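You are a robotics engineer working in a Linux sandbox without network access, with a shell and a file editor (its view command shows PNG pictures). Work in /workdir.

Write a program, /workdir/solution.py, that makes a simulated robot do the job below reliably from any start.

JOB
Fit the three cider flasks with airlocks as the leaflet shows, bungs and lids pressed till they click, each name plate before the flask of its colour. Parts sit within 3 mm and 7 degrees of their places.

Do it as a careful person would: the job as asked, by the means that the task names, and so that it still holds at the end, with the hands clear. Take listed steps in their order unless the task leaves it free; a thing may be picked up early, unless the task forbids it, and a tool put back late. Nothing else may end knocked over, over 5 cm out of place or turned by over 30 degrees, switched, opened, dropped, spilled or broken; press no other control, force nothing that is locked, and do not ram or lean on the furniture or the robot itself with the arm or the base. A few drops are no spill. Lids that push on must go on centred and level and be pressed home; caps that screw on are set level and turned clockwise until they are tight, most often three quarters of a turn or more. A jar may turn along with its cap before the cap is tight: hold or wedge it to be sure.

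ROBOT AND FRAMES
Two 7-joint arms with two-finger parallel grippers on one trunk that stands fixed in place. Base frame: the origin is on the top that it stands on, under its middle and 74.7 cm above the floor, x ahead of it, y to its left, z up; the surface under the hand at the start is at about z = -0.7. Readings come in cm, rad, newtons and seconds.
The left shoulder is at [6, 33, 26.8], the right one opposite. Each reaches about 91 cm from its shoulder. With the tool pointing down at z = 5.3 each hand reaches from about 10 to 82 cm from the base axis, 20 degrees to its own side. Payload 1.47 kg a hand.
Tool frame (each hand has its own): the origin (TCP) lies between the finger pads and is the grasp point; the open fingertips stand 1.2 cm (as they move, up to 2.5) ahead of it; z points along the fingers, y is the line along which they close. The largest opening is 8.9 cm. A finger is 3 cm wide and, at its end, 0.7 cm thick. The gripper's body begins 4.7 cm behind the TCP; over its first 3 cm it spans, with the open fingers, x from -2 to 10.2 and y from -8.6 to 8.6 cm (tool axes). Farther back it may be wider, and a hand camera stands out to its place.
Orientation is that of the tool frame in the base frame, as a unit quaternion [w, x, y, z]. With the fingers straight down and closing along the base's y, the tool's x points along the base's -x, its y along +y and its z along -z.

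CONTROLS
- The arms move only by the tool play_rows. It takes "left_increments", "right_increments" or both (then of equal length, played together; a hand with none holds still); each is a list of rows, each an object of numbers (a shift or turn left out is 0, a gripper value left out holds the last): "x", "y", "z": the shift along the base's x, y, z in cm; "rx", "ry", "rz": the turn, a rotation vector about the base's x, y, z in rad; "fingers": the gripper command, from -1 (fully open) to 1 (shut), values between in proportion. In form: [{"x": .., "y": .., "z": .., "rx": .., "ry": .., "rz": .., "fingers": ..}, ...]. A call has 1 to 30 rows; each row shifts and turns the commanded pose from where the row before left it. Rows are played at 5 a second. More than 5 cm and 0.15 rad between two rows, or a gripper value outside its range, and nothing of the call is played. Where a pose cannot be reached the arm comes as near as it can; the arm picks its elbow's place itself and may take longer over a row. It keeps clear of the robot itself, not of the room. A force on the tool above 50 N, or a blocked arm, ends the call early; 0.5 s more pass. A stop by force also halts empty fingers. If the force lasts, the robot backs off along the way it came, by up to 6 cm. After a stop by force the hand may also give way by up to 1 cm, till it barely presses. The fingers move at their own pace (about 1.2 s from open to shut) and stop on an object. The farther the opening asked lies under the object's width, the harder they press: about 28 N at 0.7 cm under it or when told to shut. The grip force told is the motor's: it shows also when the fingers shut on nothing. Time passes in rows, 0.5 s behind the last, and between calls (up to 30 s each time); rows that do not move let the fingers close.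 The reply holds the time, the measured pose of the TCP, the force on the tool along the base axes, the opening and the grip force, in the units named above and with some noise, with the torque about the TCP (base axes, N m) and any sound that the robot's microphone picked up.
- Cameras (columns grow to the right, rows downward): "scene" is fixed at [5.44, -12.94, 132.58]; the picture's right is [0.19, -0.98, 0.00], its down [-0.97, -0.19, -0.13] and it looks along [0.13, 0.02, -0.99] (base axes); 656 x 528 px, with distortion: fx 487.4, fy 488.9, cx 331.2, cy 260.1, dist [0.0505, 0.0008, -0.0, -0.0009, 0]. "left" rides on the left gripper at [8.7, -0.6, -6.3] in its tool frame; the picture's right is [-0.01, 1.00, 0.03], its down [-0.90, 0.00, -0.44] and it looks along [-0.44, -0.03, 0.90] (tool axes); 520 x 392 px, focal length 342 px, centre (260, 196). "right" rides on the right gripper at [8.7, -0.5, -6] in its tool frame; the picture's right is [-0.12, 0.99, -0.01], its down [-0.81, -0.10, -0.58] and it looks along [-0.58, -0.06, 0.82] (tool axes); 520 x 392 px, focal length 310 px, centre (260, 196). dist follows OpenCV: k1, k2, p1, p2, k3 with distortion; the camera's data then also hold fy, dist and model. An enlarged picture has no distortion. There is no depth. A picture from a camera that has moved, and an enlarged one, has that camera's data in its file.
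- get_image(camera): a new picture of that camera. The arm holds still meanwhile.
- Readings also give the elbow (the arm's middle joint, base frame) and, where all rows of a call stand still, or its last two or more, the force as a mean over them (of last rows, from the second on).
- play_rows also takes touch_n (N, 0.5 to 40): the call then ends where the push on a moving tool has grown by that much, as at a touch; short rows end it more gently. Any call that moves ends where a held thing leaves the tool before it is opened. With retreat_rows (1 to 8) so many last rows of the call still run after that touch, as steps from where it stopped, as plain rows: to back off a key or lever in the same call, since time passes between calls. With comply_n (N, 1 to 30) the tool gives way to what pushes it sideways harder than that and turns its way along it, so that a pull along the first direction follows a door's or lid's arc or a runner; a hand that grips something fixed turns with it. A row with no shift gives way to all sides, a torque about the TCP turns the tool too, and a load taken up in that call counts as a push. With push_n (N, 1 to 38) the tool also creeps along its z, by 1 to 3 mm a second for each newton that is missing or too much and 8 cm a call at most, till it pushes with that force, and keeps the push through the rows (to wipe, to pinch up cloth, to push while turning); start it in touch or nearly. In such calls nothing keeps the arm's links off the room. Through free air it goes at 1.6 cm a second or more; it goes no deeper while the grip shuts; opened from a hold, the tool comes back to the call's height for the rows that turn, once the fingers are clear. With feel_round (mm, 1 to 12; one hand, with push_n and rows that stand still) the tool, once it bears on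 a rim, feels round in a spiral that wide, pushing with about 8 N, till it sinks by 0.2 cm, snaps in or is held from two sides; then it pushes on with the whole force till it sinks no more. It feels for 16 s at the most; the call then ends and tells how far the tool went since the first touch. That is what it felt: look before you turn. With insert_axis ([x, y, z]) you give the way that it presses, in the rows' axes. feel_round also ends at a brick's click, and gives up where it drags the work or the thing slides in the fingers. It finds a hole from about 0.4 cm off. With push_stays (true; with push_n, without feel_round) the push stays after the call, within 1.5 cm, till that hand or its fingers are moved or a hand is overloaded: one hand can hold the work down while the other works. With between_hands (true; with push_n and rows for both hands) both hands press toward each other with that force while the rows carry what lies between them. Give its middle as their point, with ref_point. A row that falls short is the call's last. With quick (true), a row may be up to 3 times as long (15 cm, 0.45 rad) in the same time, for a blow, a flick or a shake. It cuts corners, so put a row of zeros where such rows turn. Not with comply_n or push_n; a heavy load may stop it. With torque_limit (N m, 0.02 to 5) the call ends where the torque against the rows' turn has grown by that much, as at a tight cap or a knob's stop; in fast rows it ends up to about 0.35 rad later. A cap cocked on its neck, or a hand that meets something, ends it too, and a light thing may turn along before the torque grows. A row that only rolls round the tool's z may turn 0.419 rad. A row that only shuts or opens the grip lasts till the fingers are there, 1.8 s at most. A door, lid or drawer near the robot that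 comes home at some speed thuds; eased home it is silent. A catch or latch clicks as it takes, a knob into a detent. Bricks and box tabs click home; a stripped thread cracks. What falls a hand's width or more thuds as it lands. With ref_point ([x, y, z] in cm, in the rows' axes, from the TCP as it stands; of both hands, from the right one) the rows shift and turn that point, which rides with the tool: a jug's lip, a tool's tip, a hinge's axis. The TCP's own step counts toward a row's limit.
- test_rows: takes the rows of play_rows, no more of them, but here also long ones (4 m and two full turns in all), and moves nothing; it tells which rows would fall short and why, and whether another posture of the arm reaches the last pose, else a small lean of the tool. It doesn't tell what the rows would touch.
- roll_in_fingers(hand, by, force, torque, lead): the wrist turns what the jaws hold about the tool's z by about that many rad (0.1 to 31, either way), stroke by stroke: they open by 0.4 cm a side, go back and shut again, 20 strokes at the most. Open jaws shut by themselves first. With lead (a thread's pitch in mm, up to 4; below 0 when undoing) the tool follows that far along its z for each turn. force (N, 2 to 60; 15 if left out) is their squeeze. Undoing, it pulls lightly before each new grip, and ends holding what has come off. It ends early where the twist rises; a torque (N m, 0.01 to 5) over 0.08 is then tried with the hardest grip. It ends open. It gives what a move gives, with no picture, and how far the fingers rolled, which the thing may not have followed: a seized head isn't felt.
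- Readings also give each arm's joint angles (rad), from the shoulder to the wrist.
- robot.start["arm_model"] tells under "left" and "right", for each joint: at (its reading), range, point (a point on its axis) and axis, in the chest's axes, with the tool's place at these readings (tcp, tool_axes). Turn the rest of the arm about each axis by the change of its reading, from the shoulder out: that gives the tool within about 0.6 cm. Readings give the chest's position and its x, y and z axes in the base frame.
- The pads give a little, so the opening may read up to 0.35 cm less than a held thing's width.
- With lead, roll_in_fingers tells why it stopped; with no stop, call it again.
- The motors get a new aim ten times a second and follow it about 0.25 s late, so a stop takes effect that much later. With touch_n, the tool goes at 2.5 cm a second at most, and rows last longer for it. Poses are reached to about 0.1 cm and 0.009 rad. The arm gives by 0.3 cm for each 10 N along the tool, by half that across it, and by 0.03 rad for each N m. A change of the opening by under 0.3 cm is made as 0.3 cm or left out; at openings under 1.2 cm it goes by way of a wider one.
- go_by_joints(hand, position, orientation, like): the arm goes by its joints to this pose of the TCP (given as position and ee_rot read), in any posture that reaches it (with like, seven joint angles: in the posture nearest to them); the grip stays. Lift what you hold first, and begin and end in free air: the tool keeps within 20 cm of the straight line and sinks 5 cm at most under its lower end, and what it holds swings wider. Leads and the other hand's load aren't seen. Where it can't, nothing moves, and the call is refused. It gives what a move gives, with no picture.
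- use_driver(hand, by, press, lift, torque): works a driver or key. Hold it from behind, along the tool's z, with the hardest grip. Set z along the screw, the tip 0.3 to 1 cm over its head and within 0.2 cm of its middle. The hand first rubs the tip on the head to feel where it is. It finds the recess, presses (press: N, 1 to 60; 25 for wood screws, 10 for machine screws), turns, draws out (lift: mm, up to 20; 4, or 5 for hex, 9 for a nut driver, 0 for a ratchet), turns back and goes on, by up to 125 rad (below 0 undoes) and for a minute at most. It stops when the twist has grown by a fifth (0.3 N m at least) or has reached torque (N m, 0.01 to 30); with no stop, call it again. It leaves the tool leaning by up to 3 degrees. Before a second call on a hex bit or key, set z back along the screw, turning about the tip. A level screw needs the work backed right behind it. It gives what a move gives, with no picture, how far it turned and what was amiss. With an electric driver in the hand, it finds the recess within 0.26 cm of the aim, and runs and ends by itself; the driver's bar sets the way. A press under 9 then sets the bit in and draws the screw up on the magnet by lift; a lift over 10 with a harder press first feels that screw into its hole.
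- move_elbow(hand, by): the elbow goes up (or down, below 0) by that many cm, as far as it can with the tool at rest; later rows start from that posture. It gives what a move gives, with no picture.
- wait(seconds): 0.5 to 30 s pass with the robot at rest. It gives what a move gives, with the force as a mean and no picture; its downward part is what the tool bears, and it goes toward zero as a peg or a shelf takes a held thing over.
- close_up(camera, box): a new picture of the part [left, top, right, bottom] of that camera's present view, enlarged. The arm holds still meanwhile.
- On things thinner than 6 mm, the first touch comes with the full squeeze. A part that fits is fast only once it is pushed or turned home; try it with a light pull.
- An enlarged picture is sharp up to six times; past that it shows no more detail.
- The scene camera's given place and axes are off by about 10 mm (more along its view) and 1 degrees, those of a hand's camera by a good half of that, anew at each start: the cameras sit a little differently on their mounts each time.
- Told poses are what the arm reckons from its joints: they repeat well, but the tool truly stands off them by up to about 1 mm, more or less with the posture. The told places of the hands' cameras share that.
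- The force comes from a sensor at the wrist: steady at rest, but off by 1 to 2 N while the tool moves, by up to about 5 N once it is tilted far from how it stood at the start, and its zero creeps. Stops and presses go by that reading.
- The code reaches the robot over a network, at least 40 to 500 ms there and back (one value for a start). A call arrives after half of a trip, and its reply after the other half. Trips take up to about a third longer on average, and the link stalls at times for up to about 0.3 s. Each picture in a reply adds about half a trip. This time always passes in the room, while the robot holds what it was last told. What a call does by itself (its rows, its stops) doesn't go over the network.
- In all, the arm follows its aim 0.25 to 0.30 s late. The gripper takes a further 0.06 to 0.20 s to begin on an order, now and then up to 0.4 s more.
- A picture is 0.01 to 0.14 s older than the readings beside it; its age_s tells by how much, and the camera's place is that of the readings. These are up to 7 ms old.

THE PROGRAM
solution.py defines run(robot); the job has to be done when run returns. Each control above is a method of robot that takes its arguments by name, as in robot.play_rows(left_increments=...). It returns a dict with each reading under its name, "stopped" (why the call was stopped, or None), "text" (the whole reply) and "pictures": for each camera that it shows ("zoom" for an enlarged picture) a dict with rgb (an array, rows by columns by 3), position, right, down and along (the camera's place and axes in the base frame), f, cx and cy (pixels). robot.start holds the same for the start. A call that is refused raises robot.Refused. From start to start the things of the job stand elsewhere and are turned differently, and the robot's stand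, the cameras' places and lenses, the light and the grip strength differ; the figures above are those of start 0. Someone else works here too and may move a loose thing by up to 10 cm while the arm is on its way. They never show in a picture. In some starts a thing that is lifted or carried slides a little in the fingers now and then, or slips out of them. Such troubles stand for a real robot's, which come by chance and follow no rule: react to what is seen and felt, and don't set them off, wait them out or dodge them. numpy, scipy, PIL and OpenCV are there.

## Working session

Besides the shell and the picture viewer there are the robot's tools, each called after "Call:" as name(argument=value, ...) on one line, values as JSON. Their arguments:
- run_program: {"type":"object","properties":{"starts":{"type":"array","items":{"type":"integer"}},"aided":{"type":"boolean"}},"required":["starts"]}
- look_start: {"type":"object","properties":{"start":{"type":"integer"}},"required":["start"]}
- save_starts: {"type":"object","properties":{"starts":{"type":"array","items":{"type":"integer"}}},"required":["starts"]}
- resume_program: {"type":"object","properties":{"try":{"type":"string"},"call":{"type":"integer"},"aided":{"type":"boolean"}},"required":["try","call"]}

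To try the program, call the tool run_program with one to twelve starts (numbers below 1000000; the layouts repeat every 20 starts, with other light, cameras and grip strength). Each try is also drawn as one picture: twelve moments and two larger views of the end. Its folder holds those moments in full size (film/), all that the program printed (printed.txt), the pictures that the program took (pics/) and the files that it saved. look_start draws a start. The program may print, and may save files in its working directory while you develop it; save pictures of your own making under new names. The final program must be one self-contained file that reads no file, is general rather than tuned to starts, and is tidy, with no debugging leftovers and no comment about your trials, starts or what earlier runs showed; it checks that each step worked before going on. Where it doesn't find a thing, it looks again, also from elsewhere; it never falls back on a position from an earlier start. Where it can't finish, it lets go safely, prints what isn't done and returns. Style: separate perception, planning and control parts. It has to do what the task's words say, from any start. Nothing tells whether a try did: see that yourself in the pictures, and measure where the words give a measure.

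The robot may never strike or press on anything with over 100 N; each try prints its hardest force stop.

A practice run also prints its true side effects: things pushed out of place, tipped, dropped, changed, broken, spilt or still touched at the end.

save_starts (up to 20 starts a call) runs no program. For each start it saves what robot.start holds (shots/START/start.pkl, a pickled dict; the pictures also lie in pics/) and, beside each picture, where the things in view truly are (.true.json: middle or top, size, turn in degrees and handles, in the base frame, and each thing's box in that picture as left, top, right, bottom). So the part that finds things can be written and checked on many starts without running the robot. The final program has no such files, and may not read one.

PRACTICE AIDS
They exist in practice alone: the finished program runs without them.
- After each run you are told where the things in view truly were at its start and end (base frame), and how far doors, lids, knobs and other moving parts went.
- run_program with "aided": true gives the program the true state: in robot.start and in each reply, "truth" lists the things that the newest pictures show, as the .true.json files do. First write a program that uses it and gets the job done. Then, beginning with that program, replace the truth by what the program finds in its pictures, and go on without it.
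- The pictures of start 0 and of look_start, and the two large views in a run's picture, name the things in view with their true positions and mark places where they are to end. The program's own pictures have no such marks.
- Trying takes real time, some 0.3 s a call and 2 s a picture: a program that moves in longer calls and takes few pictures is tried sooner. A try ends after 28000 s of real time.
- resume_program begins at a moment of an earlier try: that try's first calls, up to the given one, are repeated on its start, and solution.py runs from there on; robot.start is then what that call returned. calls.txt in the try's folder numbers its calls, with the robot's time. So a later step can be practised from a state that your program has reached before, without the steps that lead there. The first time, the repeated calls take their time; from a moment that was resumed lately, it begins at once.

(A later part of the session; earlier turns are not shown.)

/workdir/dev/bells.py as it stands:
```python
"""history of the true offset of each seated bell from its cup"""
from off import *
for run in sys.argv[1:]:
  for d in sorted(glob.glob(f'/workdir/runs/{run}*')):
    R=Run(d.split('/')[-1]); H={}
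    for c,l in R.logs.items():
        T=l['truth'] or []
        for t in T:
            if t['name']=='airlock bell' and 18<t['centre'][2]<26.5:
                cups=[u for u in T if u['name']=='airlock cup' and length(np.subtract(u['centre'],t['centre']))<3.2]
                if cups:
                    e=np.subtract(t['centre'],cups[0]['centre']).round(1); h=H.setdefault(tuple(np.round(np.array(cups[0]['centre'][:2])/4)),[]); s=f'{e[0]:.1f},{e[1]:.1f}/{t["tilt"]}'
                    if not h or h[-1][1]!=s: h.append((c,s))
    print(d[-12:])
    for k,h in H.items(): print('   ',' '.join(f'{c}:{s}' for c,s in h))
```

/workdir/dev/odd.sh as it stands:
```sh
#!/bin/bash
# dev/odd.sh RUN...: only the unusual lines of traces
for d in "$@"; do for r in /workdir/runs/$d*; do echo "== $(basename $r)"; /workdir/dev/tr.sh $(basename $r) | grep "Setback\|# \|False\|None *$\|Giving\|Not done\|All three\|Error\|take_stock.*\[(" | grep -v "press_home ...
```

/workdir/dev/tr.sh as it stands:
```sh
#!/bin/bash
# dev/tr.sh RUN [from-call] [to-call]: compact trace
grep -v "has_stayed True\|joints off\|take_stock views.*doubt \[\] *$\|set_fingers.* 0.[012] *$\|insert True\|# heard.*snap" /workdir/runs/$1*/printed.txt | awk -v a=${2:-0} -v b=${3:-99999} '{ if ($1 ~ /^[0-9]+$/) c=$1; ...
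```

Call:
run_program(starts=[114,117,118,119], aided=true)

```text
start 114: the program ran to its end; ended at 802 s after 469 calls; force stops 0; side effects: none; picture: runs/033_start114/film.png
truly, at the start (base frame, cm): 
truly, at the end (base frame, cm): airlock cup middle [41.3, -38.8, 20.1], turned -125.0 degrees; airlock bell middle [41.4, -38.7, 22.5], turned 25.0 degrees; red name plate middle [28.1, -15.2, 2.3], turned -82.0 degrees; airlock cup middle [39.6, -26.3, 20.1], turned -36.0 degrees; yellow name plate middle [29.9, -27.7, 2.3], turned 98.0 degrees; airlock cup middle [37.8, -13.8, 20.1], turned -82.0 degrees; green name plate middle [31.6, -40.2, 2.3], turned -83.0 degrees; rubber bung middle [41.3, -38.8, 17.3], turned 35.0 degrees; airlock lid middle [39.6, -26.3, 24.1], turned -31.0 degrees; rubber bung middle [37.8, -13.9, 17.3], turned 49.0 degrees; airlock lid middle [37.8, -13.8, 24.1], turned -135.0 degrees; rubber bung middle [39.6, -26.3, 17.3], turned -153.0 degrees; airlock lid middle [41.3, -38.8, 24.1], turned 177.0 degrees
set_fingers 3.23 -> 3.20 0.0 
 390  685 rack_offset [-0.02  0.07  0.  ] 
 390  685 find_seated [0.05 0.03 0.  ]/0 err[-0.06 -0.   -0.08]/0 
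 391  686 next_transfer ======== right lid@[41.35 17.4   0.68]/0 w4.3 tilt 15->15 seat True q[ 0.91  0.6   0.05  1.89 -0.    0.39 -0.1 ] q[ 0.59 -0.58 -0.47  2.44 -0.    1.16 -1.26] 
 392  689 set_fingers 5.62 -> 5.60 0.1 
 395  695 follow_up lid@[41.28 17.28  0.68]/0 share 1.00 like 0.54 losses [] 
 397  700 has_stayed True 
 400  704 set_fingers 2.82 -> 4.03 27.8 
 407  712 find_held moved [0.11 0.   0.26] 0.1deg 
 407  712 rack_offset [-0.02  0.01  0.  ] 
 409  713 find_held moved [ 0.03 -0.01 -0.03] 0.1deg 
 409  713 rack_offset [-0.02  0.02  0.  ] 
 413  719 sink 4.0 -> -0.02 side [-0.02  0.  ] clicks 3 
 413  719 insert True clicks 3 
  # heard 414 snap
 414  721 sink 28.0 -> -0.12 side [ 0.01 -0.07] clicks 4 
 415  723 set_fingers 5.02 -> 4.99 0.0 
 418  726 next_transfer ======== right lid@[47.57 -0.91  0.68]/0 w4.3 tilt 0->0 seat True q[ 0.66  0.47 -0.    2.02 -0.    0.65 -1.18] q[ 0.54 -0.35  0.    2.29 -0.    1.21 -1.17] 
 419  727 set_fingers 5.62 -> 5.60 0.1 
 422  733 follow_up lid@[47.56 -0.92  0.68]/0 share 1.00 like 0.54 losses [] 
 424  737 has_stayed True 
 427  741 set_fingers 2.82 -> 4.48 27.6 
 434  751 find_held moved [-0.02 -0.03  0.08] 0.1deg 
 434  751 rack_offset [-0.1   0.06  0.  ] 
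 438  757 sink 4.0 -> 0.09 side [ 0.05 -0.01] clicks 4 
 438  757 insert True clicks 4 
  # heard 439 snap
 439  759 sink 28.0 -> -0.09 side [-0.03 -0.04] clicks 5 
 440  761 set_fingers 5.15 -> 5.12 0.1 
 443  764 next_transfer ======== right lid@[ 54.12 -46.32   0.68]/0 w4.3 tilt 0->0 seat True q[-0.27  0.41 -0.    2.13 -0.    0.61 -1.06] q[-0.16 -0.4  -0.    2.33 -0.    1.22 -1.08] 
 444  765 set_fingers 5.62 -> 5.63 0.0 
  # joints off 445 right [-0.27  0.08 -0.    1.6  -0.    1.47 -1.06] [-0.11  0.08 -0.17  1.59  0.01  1.47 -1.06] None
 447  771 follow_up lid@[ 54.17 -46.37   0.68]/0 err[-0.03  0.03 -0.02]/0 share 1.00 like 0.44 losses [] 
 449  775 has_stayed True 
 452  779 set_fingers 2.82 -> 4.45 28.2 
 459  788 find_held moved [-0.07 -0.03  0.05] 0.1deg err[-0.1   0.02 -0.15]/0 
 459  788 rack_offset [-0.04 -0.01  0.  ] 
 463  793 sink 4.0 -> 0.10 side [ 0.07 -0.02] clicks 5 
 463  793 insert True clicks 5 
  # heard 464 snap
 464  795 sink 28.0 -> -0.12 side [-0.02  0.  ] clicks 6 
 465  796 set_fingers 5.15 -> 5.12 0.0 
All three flasks are fitted.
  # calls 469 pics 73 sim 802 robot wall 830 own 119

start 117: the program ran to its end; ended at 749 s after 482 calls; force stops 1, the hardest at 50 N; side effects: none; picture: runs/033_start117/film.png
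truly, at the start (base frame, cm): airlock cup middle [9.9, -9.5, 2.9], turned -121.0 degrees; airlock bell middle [61.8, -26.9, 0.9], turned 48.0 degrees; red name plate middle [33.8, -59.5, 1.9], turned -86.0 degrees; airlock cup middle [11.9, 13.2, 2.9], turned 89.0 degrees; airlock bell middle [16.3, 6.8, 0.9], turned 24.0 degrees; yellow name plate middle [34.1, -67.1, 1.9], turned -88.0 degrees; airlock cup middle [17.5, -23.7, 2.9], turned 122.0 degrees; airlock bell middle [49.9, -26.9, 0.9], turned 129.0 degrees; green name plate middle [33.5, -51.9, 1.9], turned 92.0 degrees; rubber bung middle [40.4, 7.0, 0.6], turned 19.0 degrees; airlock lid middle [45.2, -3.2, 0.3], turned 54.0 degrees; rubber bung middle [49.9, -48.8, 0.6], turned -123.0 degrees; airlock lid middle [21.2, -44.7, 0.3], turned -92.0 degrees; rubber bung middle [46.4, 17.1, 0.6], turned 149.0 degrees; airlock lid middle [62.1, -36.5, 0.3], turned 127.0 degrees; leaflet middle [61.7, 24.6, 12.9], turned -78.0 degrees
truly, at the end (base frame, cm): airlock cup middle [32.5, -7.5, 19.2], turned -99.0 degrees; airlock bell middle [37.0, -31.6, 21.5], turned 43.0 degrees; red name plate middle [23.1, -9.1, 1.8], turned -81.0 degrees; airlock cup middle [34.6, -19.6, 19.2], turned 39.0 degrees; airlock bell middle [34.6, -19.6, 21.5], turned 31.0 degrees; yellow name plate middle [25.1, -21.2, 1.8], turned 100.0 degrees; airlock cup middle [36.6, -31.6, 19.2], turned 133.0 degrees; airlock bell middle [32.7, -7.4, 21.5], turned 167.0 degrees; green name plate middle [27.1, -33.2, 1.8], turned 100.0 degrees; rubber bung middle [32.5, -7.5, 16.4], turned -4.0 degrees; airlock lid middle [34.6, -19.6, 23.0], turned 55.0 degrees; rubber bung middle [36.6, -31.6, 16.4], turned -98.0 degrees; airlock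 lid middle [36.6, -31.6, 23.0], turned -52.0 degrees; rubber bung middle [34.5, -19.6, 16.4], turned 115.0 degrees; airlock lid middle [32.5, -7.5, 23.0], turned 174.0 degrees
  ]/0 err[-0.11 -0.05 -0.  ]/0 
 402  637 next_transfer ======== right lid@[45.3  -3.27  0.35]/0 w4.2 tilt 0->0 seat True q[ 0.65  0.4  -0.    2.16  0.    0.59 -0.14] q[ 0.44 -0.55  0.    2.47  0.    1.23 -0.25] 
 403  639 set_fingers 5.51 -> 5.52 0.1 
 406  644 follow_up lid@[45.28 -3.2   0.35]/0 err[ 0.08 -0.    0.05]/0 share 1.00 like 0.59 losses [] 
 408  648 has_stayed True 
 411  652 set_fingers 2.71 -> 4.00 27.9 
 418  661 find_held moved [0.06 0.05 0.16] 0.1deg err[ 0.06 -0.13 -0.07]/0 
 418  661 rack_offset [0.06 0.01 0.  ] 
 420  663 find_held moved [ 0.  0. -0.] 0.0deg err[ 0.04 -0.14 -0.03]/1 
 420  663 rack_offset [ 0.06 -0.    0.  ] 
 424  668 sink 4.0 -> 0.09 side [0.01 0.02] clicks 3 
 424  668 insert True clicks 3 
  # heard 425 snap
 425  670 sink 28.0 -> -0.09 side [0.06 0.08] clicks 4 
 426  672 set_fingers 4.91 -> 4.96 0.2 
 429  674 next_transfer ======== right lid@[ 62.16 -36.51   0.35]/0 w4.2 tilt 0->0 seat True q[-0.06  0.58 -0.    1.85  0.    0.71 -0.32] q[ 0.76 -0.36  0.    2.32  0.    1.18 -0.45] 
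 430  676 set_fingers 5.51 -> 5.48 0.1 
 433  680 follow_up lid@[ 62.2  -36.62   0.35]/0 err[ 0.1  -0.12  0.05]/0 share 1.00 like 0.48 losses [] 
 435  686 has_stayed True 
 438  689 set_fingers 2.71 -> 4.28 27.7 
 445  699 find_held moved [-0.09  0.05  0.45] 0.1deg err[ 0.05  0.02 -0.  ]/0 
 445  699 rack_offset [ 0.02  0.08 -0.  ] 
 447  700 find_held moved [-0.  0.  0.] 0.1deg err[ 0.11 -0.04  0.01]/0 
 447  700 rack_offset [ 0.02  0.05 -0.  ] 
 451  705 sink 4.0 -> 0.05 side [0.05 0.07] clicks 4 
 451  705 insert True clicks 4 
  # heard 452 snap
 452  707 sink 28.0 -> -0.10 side [-0.03  0.02] clicks 5 
 453  708 set_fingers 4.91 -> 4.96 0.1 
 456  711 next_transfer ======== right lid@[ 21.4  -44.87   0.35]/0 w4.2 tilt 15->15 seat True q[-0.71 -0.29  0.09  2.98  0.    0.71 -0.1 ] q[-0.04 -0.35  0.1   2.27  0.    1.48 -0.13] 
 457  714 set_fingers 5.51 -> 5.56 0.0 
 460  719 follow_up lid@[ 21.17 -44.79   0.35]/0 err[-0.03 -0.09  0.05]/0 share 1.00 like 0.58 losses [] 
 462  723 has_stayed True 
 465  726 set_fingers 2.71 -> 4.16 27.6 
 472  735 find_held moved [-0.11  0.06  0.17] 0.1deg err[-0.03 -0.08 -0.11]/0 
 472  735 rack_offset [ 0.06 -0.01  0.  ] 
 476  740 sink 4.0 -> 0.13 side [0.03 0.  ] clicks 5 
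 476  740 insert True clicks 5 
  # heard 477 snap
 477  742 sink 28.0 -> -0.07 side [0.11 0.06] clicks 6 
 478  743 set_fingers 4.91 -> 5.00 0.0 
All three flasks are fitted.
  # calls 482 pics 72 sim 749 robot wall 804 own 90

start 118: the program ran to its end; ended at 760 s after 434 calls; force stops 0; side effects: none; picture: runs/033_start118/film.png
truly, at the start (base frame, cm): airlock cup middle [47.9, -5.1, 3.4], turned 129.0 degrees; airlock bell middle [16.4, -6.4, 1.4], turned -132.0 degrees; red name plate middle [41.3, -63.6, 2.5], turned 138.0 degrees; airlock cup middle [37.8, 8.0, 3.4], turned -32.0 degrees; airlock bell middle [35.3, 21.1, 1.4], turned 87.0 degrees; yellow name plate middle [30.1, -53.5, 2.5], turned 138.0 degrees; airlock cup middle [49.1, 19.3, 3.4], turned -162.0 degrees; green name plate middle [35.7, -58.5, 2.5], turned 139.0 degrees; rubber bung middle [51.5, -29.7, 1.1], turned -31.0 degrees; airlock lid middle [43.2, 16.1, 0.8], turned 80.0 degrees; rubber bung middle [58.1, -41.7, 1.1], turned -13.0 degrees; airlock lid middle [57.1, -53.3, 0.8], turned -111.0 degrees; rubber bung middle [49.7, -73.7, 1.1], turned 63.0 degrees; airlock lid middle [54.5, -7.9, 0.8], turned 29.0 degrees; airlock rest middle [28.9, 11.5, 1.0], turned -82.0 degrees; leaflet middle [66.1, 19.9, 12.6], turned -84.0 degrees
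truly, at the end (base frame, cm): airlock cup middle [39.7, -34.5, 19.5], turned 93.0 degrees; airlock bell middle [39.8, -34.5, 21.8], turned 162.0 degrees; red name plate middle [27.0, -11.9, 2.4], turned -82.0 degrees; airlock cup middle [36.4, -10.6, 19.5], turned -55.0 degrees; airlock bell middle [38.0, -22.6, 21.8], turned 50.0 degrees; yellow name plate middle [28.6, -23.9, 2.4], turned 98.0 degrees; airlock cup middle [38.0, -22.6, 19.5], turned 161.0 degrees; airlock bell middle [36.5, -10.5, 21.8], turned -98.0 degrees; green name plate middle [30.3, -35.9, 2.4], turned -82.0 degrees; rubber bung middle [38.1, -22.6, 16.8], turned -24.0 degrees; airlock lid middle [38.0, -22.6, 23.3], turned 118.0 degrees; rubber bung middle [36.4, -10.6, 16.8], turned 41.0 degrees; airlock lid middle [39.7, -34.5, 23.3], turned -82.0 degrees; rubber bung middle [39.7, -34.6, 16.8], turned 102.0 degrees; airlock lid middle [36.4, -10.6, 23.3], turned 37.0 degrees
 0.1deg err[-0.22 -0.03  0.  ]/0 
 350  630 rack_offset [-0.04 -0.1   0.  ] 
 353  636 insert True clicks 3 
 354  637 set_fingers 3.11 -> 3.09 0.0 
 357  639 rack_offset [-0.03 -0.11  0.  ] 
 357  639 find_seated [0.05 0.06 0.  ]/0 err[-0.14  0.08  0.  ]/0 
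 358  641 next_transfer ======== right lid@[43.04 16.07  0.87]/0 w4.2 tilt 15->15 seat True q[ 0.86  0.6   0.07  1.9   0.    0.39 -0.14] q[ 0.73 -0.57 -0.49  2.44  0.    1.18 -1.41] 
 359  643 set_fingers 5.47 -> 5.47 0.2 
 362  649 follow_up lid@[43.06 16.03  0.87]/0 err[-0.14 -0.07  0.07]/0 share 1.00 like 0.52 losses [] 
 364  653 has_stayed True 
 367  658 set_fingers 2.67 -> 4.01 27.7 
 374  667 find_held moved [-0.07 -0.03  0.15] 0.2deg err[-0.01 -0.18 -0.08]/0 
 374  667 rack_offset [ 0.1  -0.17  0.  ] 
 378  673 sink 4.0 -> 0.02 side [0.01 0.  ] clicks 3 
 378  673 insert True clicks 3 
  # heard 379 snap
 379  675 sink 28.0 -> -0.07 side [-0.02 -0.02] clicks 4 
 380  677 set_fingers 4.87 -> 4.83 0.0 
 383  680 next_transfer ======== right lid@[54.31 -7.91  0.87]/0 w4.2 tilt 0->0 seat True q[ 0.48  0.52 -0.    1.93  0.    0.69 -1.35] q[ 0.64 -0.33  0.    2.29  0.    1.18 -1.33] 
 384  682 set_fingers 5.47 -> 5.47 0.1 
 387  687 follow_up lid@[54.46 -8.02  0.87]/0 err[-0.04 -0.12  0.07]/0 share 1.00 like 0.51 losses [] 
 389  692 has_stayed True 
 392  696 set_fingers 2.67 -> 4.15 27.9 
 399  705 find_held moved [-0.05 -0.    0.09] 0.2deg err[-0.   -0.21  0.01]/1 
 399  705 rack_offset [ 0.17 -0.15  0.  ] 
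 403  711 sink 4.0 -> 0.07 side [0.04 0.01] clicks 4 
 403  711 insert True clicks 4 
  # heard 404 snap
 404  713 sink 28.0 -> -0.10 side [ 0.03 -0.02] clicks 5 
 405  714 set_fingers 4.87 -> 4.83 0.0 
 408  718 next_transfer ======== right lid@[ 57.11 -53.32   0.87]/0 w4.2 tilt 0->0 seat True q[-0.38  0.54 -0.    1.91  0.    0.7  -1.43] q[-0.04 -0.48  0.    2.4   0.    1.21 -1.49] 
 409  719 set_fingers 5.47 -> 5.44 0.0 
 412  725 follow_up lid@[ 57.07 -53.4    0.87]/0 err[-0.03 -0.1   0.07]/0 share 1.00 like 0.47 losses [] 
 414  730 has_stayed True 
 417  734 set_fingers 2.67 -> 4.01 27.7 
 424  744 find_held moved [-0.04  0.01  0.12] 0.2deg err[-0.09 -0.17 -0.03]/0 
 424  744 rack_offset [ 0.07 -0.23  0.  ] 
 428  750 sink 4.0 -> 0.06 side [ 0.05 -0.02] clicks 5 
 428  750 insert True clicks 5 
  # heard 429 snap
 429  752 sink 28.0 -> -0.09 side [0.02 0.02] clicks 6 
 430  754 set_fingers 4.87 -> 4.93 0.1 
All three flasks are fitted.
  # calls 434 pics 66 sim 760 robot wall 801 own 112

start 119: the program ran to its end; ended at 977 s after 526 calls; force stops 0; side effects: none; picture: runs/033_start119/film.png
truly, at the start (base frame, cm): airlock cup middle [27.3, -11.2, 3.4], turned -100.0 degrees; airlock bell middle [45.3, -9.4, 1.0], turned 172.0 degrees; red name plate middle [8.8, -66.6, 2.1], turned 73.0 degrees; airlock cup middle [12.0, -17.4, 3.1], turned 165.0 degrees; airlock bell middle [34.8, -52.7, 1.0], turned 152.0 degrees; yellow name plate middle [6.5, -74.1, 2.1], turned -107.0 degrees; airlock cup middle [46.0, -2.4, 3.1], turned -44.0 degrees; airlock bell middle [37.1, 21.3, 1.0], turned -94.0 degrees; green name plate middle [11.0, -59.1, 2.1], turned -107.0 degrees; rubber bung middle [40.4, 7.4, 0.7], turned 155.0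 degrees; airlock lid middle [48.5, 5.4, 0.4], turned -23.0 degrees; rubber bung middle [40.8, -26.4, 0.7], turned -28.0 degrees; airlock lid middle [48.8, -35.1, 0.4], turned 147.0 degrees; rubber bung middle [28.1, -63.8, 0.7], turned 160.0 degrees; airlock lid middle [16.9, -74.6, 0.4], turned -32.0 degrees; leaflet middle [70.0, 0.1, 12.2], turned -99.0 degrees
truly, at the end (base frame, cm): airlock cup middle [32.2, -20.5, 19.9], turned -170.0 degrees; red name plate middle [22.4, -18.9, 2.0], turned -100.0 degrees; airlock cup middle [28.1, -45.4, 19.9], turned 96.0 degrees; yellow name plate middle [20.4, -31.4, 2.0], turned 80.0 degrees; airlock cup middle [30.1, -33.0, 19.9], turned -69.0 degrees; green name plate middle [18.4, -43.8, 2.0], turned -100.0 degrees; rubber bung middle [28.1, -45.4, 17.1], turned 26.0 degrees; airlock lid middle [30.1, -33.0, 23.9], turned -62.0 degrees; rubber bung middle [30.1, -33.0, 17.1], turned -48.0 degrees; airlock lid middle [32.2, -20.5, 23.9], turned -178.0 degrees; rubber bung middle [32.2, -20.6, 17.1], turned -121.0 degrees; airlock lid middle [28.1, -45.4, 23.9], turned 19.0 degrees
0.1   0.  ] 
 444  837 find_seated [-0.03  0.01  0.  ]/0 err[-0.21 -0.05  0.01]/0 
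 445  839 next_transfer ======== left lid@[48.41  5.34  0.43]/0 w4.3 tilt 15->15 seat True q[ 0.63  0.35 -0.05  2.35 -0.    0.19  0.06] q[ 1.22  0.61 -0.    1.15 -0.    1.11  0.01] 
 446  842 set_fingers 5.61 -> 5.67 0.0 
  # joints off 447 right [-1.4  -0.1   0.    1.    0.    1.94  0.  ] [-1.24 -0.1  -0.13  1.   -0.02  1.93  0.01] None
 451  854 follow_up lid@[48.41  5.34  0.43]/0 err[-0.09 -0.06  0.03]/0 share 1.00 like 0.52 losses [[36.9  21.23  1.18]] 
 453  858 has_stayed True 
 456  864 set_fingers 2.81 -> 4.21 27.6 
 463  873 find_held moved [ 0.08  0.1  -0.06] 0.1deg err[-0.15 -0.06  0.12]/1 
 463  873 rack_offset [ 0.03 -0.07  0.  ] 
 467  880 sink 4.0 -> 0.16 side [ 0.03 -0.01] clicks 3 
 467  880 insert True clicks 3 
  # heard 468 snap
 468  883 sink 28.0 -> -0.12 side [0.04 0.01] clicks 4 
 469  884 set_fingers 5.01 -> 4.99 0.1 
 472  888 next_transfer ======== right lid@[ 48.58 -35.03   0.43]/0 w4.3 tilt 0->0 seat True q[-0.05  0.24  0.    2.41  0.    0.5  -0.05] q[ 0.45 -0.66 -0.    2.51  0.    1.29 -0.17] 
 473  890 set_fingers 5.61 -> 5.59 0.1 
 478  900 follow_up lid@[ 48.6  -34.99   0.43]/0 err[-0.2   0.11  0.03]/0 share 1.00 like 0.56 losses [[36.9  21.23  1.18]] 
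 480  904 has_stayed True 
 483  909 set_fingers 2.81 -> 4.45 27.9 
 490  918 find_held moved [ 0.07 -0.17 -0.02] 0.1deg err[-0.23  0.04  0.02]/0 
 490  918 rack_offset [-0.07  0.05  0.  ] 
 494  924 sink 4.0 -> 0.16 side [ 0.01 -0.01] clicks 4 
 494  924 insert True clicks 4 
  # heard 495 snap
 495  927 sink 28.0 -> -0.10 side [0.05 0.03] clicks 5 
 496  928 set_fingers 5.09 -> 5.12 0.1 
 499  932 next_transfer ======== right lid@[ 16.76 -74.61   0.43]/0 w4.3 tilt 0->0 seat True q[-1.32  0.24  0.    2.4   0.    0.5  -0.27] q[-0.51 -0.81 -0.    2.6   0.    1.35 -0.35] 
 500  934 set_fingers 5.61 -> 5.59 0.0 
 504  942 follow_up lid@[ 16.96 -74.4    0.43]/0 err[0.06 0.2  0.03]/0 share 1.00 like 0.58 losses [[36.9  21.23  1.18]] 
 506  947 has_stayed True 
 509  952 set_fingers 2.81 -> 4.39 28.7 
 516  961 find_held moved [ 0.07 -0.16 -0.04] 0.1deg err[-0.08  0.15  0.04]/0 
 516  961 rack_offset [0.04 0.15 0.  ] 
 520  967 sink 4.0 -> 0.18 side [ 0.04 -0.02] clicks 5 
 520  967 insert True clicks 5 
  # heard 521 snap
 521  970 sink 28.0 -> -0.12 side [ 0.02 -0.01] clicks 6 
 522  971 set_fingers 5.09 -> 5.12 0.0 
All three flasks are fitted.
  # calls 526 pics 76 sim 977 robot wall 976 own 127
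```

```bash
cd /workdir; ls; ls dev | head -80; wc -l src/*; cd dev; python lidpress.py 033; python bells.py 033; ./odd.sh 033_start117
```

```text
data
dev
pics
runs
shots
solution.py
src
start0
tmp
__pycache__
ba.py
bells.py
build.py
centre_cases.py
centre_test.py
dims.py
drop_test.py
dry.py
dry2.py
ed.py
find_test.py
flip_test.py
furn_test.py
gbj.py
held_test.py
ims.py
kin0.py
lay.py
lib.py
lidpress.py
mock.py
mont.py
near_test.py
odd.sh
off.py
par.sh
plan_test.py
plan_test2.py
prep.py
rec.py
selfdata.py
show.py
t1.py
t2.py
t3.py
t4.py
t5.py
tr.sh
trace_dev.py
why.py
x_calib.py
x_dev.py
x_fling.py
x_mech.py
x_self.py
x_survey.py
x_toss.py
    98 src/00_head.py
   296 src/10_models.py
   203 src/15_robot.py
   267 src/20_perception.py
   191 src/25_finding.py
   222 src/27_parts.py
   113 src/28_near.py
   487 src/30_planning.py
   561 src/40_control.py
  2438 total
033_start114 460 w4.44 lid +0.1,+0.0 t 0 yaw303 bell +0.1,+0.0 | 4.0:0/0/0 4.0:0/0/0 4.0:0/0/0 28.0:0/0/1 :0/1/0 | end +0.1,+0.1
033_start117 421 w4.06 lid +0.1,+0.0 t 0 yaw 15 bell +0.1,+0.0 | 4.0:0/0/0 4.0:0/0/0 4.0:+0.0,+0.1/0/0 28.0:0/-1/0 :-0.1,-0.1/0/0 | end +0.0,+0.0
033_start117 448 w4.06 lid +0.1,+0.0 t 0 yaw271 bell +0.1,+0.0 | 4.0:0/0/0 4.0:0/0/0 4.0:+0.1,+0.1/0/-1 28.0:0/0/0 :0/0/0 | end +0.2,+0.1
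033_start117 473 w4.27 lid +0.1,+0.0 t 0 yaw174 bell +0.2,+0.0 | 4.0:0/0/0 4.0:0/0/0 4.0:+0.3,+0.0/0/-1 28.0:+0.1,+0.0/0/1 :-0.2,+0.0/0/0 | end +0.4,+0.0
033_start118 375 w4.16 lid +0.0,+0.0 t 0 yaw316 bell +0.0,+0.0 | 4.0:0/0/0 4.0:0/0/0 4.0:0/0/0 28.0:-0.1,+0.0/0/0 :0/0/0 | end +0.0,+0.0
033_start118 400 w4.30 lid -0.1,+0.0 t 0 yaw 92 bell +0.0,+0.1 | 4.0:0/0/0 4.0:0/0/0 4.0:0/0/0 28.0:0/0/0 :0/0/0 | end +0.1,+0.1
033_start118 425 w4.16 lid +0.0,+0.0 t 1 yaw185 bell +0.1,+0.1 | 4.0:0/0/0 4.0:0/0/0 4.0:+0.0,+0.1/0/0 28.0:+0.1,+0.0/0/0 :-0.1,-0.1/0/0 | end +0.1,+0.0
033_start119 464 w4.18 lid +0.0,+0.0 t 0 yaw  7 bell +0.0,+0.0 | 4.0:0/0/0 4.0:0/0/0 4.0:0/0/0 28.0:0/0/0 :-0.1,+0.0/0/0 | end +0.0,+0.0
033_start119 491 w4.42 lid +0.0,-0.1 t 0 yaw353 bell -0.1,+0.0 | 4.0:0/0/0 4.0:0/0/0 4.0:0/0/0 28.0:+0.1,+0.0/0/0 :-0.1,+0.0/0/0 | end +0.0,+0.0
033_start119 517 w4.36 lid +0.0,-0.1 t 0 yaw283 bell +0.0,+0.1 | 4.0:0/0/0 4.0:0/0/0 4.0:0/0/0 28.0:0/0/0 :0/0/0 | end +0.0,+0.1
033_start114
    314:0.0,0.0/0
    383:0.0,0.1/0
    390:0.1,0.0/0
033_start117
    351:0.1,0.0/0 433:0.0,0.0/0
    377:0.1,0.0/0 460:0.2,0.1/0
    401:0.2,0.0/0
033_start118
    309:0.0,0.0/0
    333:0.0,0.1/0 412:0.1,0.1/0
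    357:0.1,0.1/0
033_start119
    370:0.0,0.0/0
    394:-0.1,0.0/0 504:0.0,0.0/0
    420:-0.1,0.0/0 444:0.0,0.1/0
== 033_start117
 # stop 168 stopped in row 10 (left hand): the force on the tool passed its limit at 50 N (the readings are from after the stop)
Setback: the bung is not home.
All three flasks are fitted.
 # calls 482 pics 72 sim 749 robot wall 804 own 90
```

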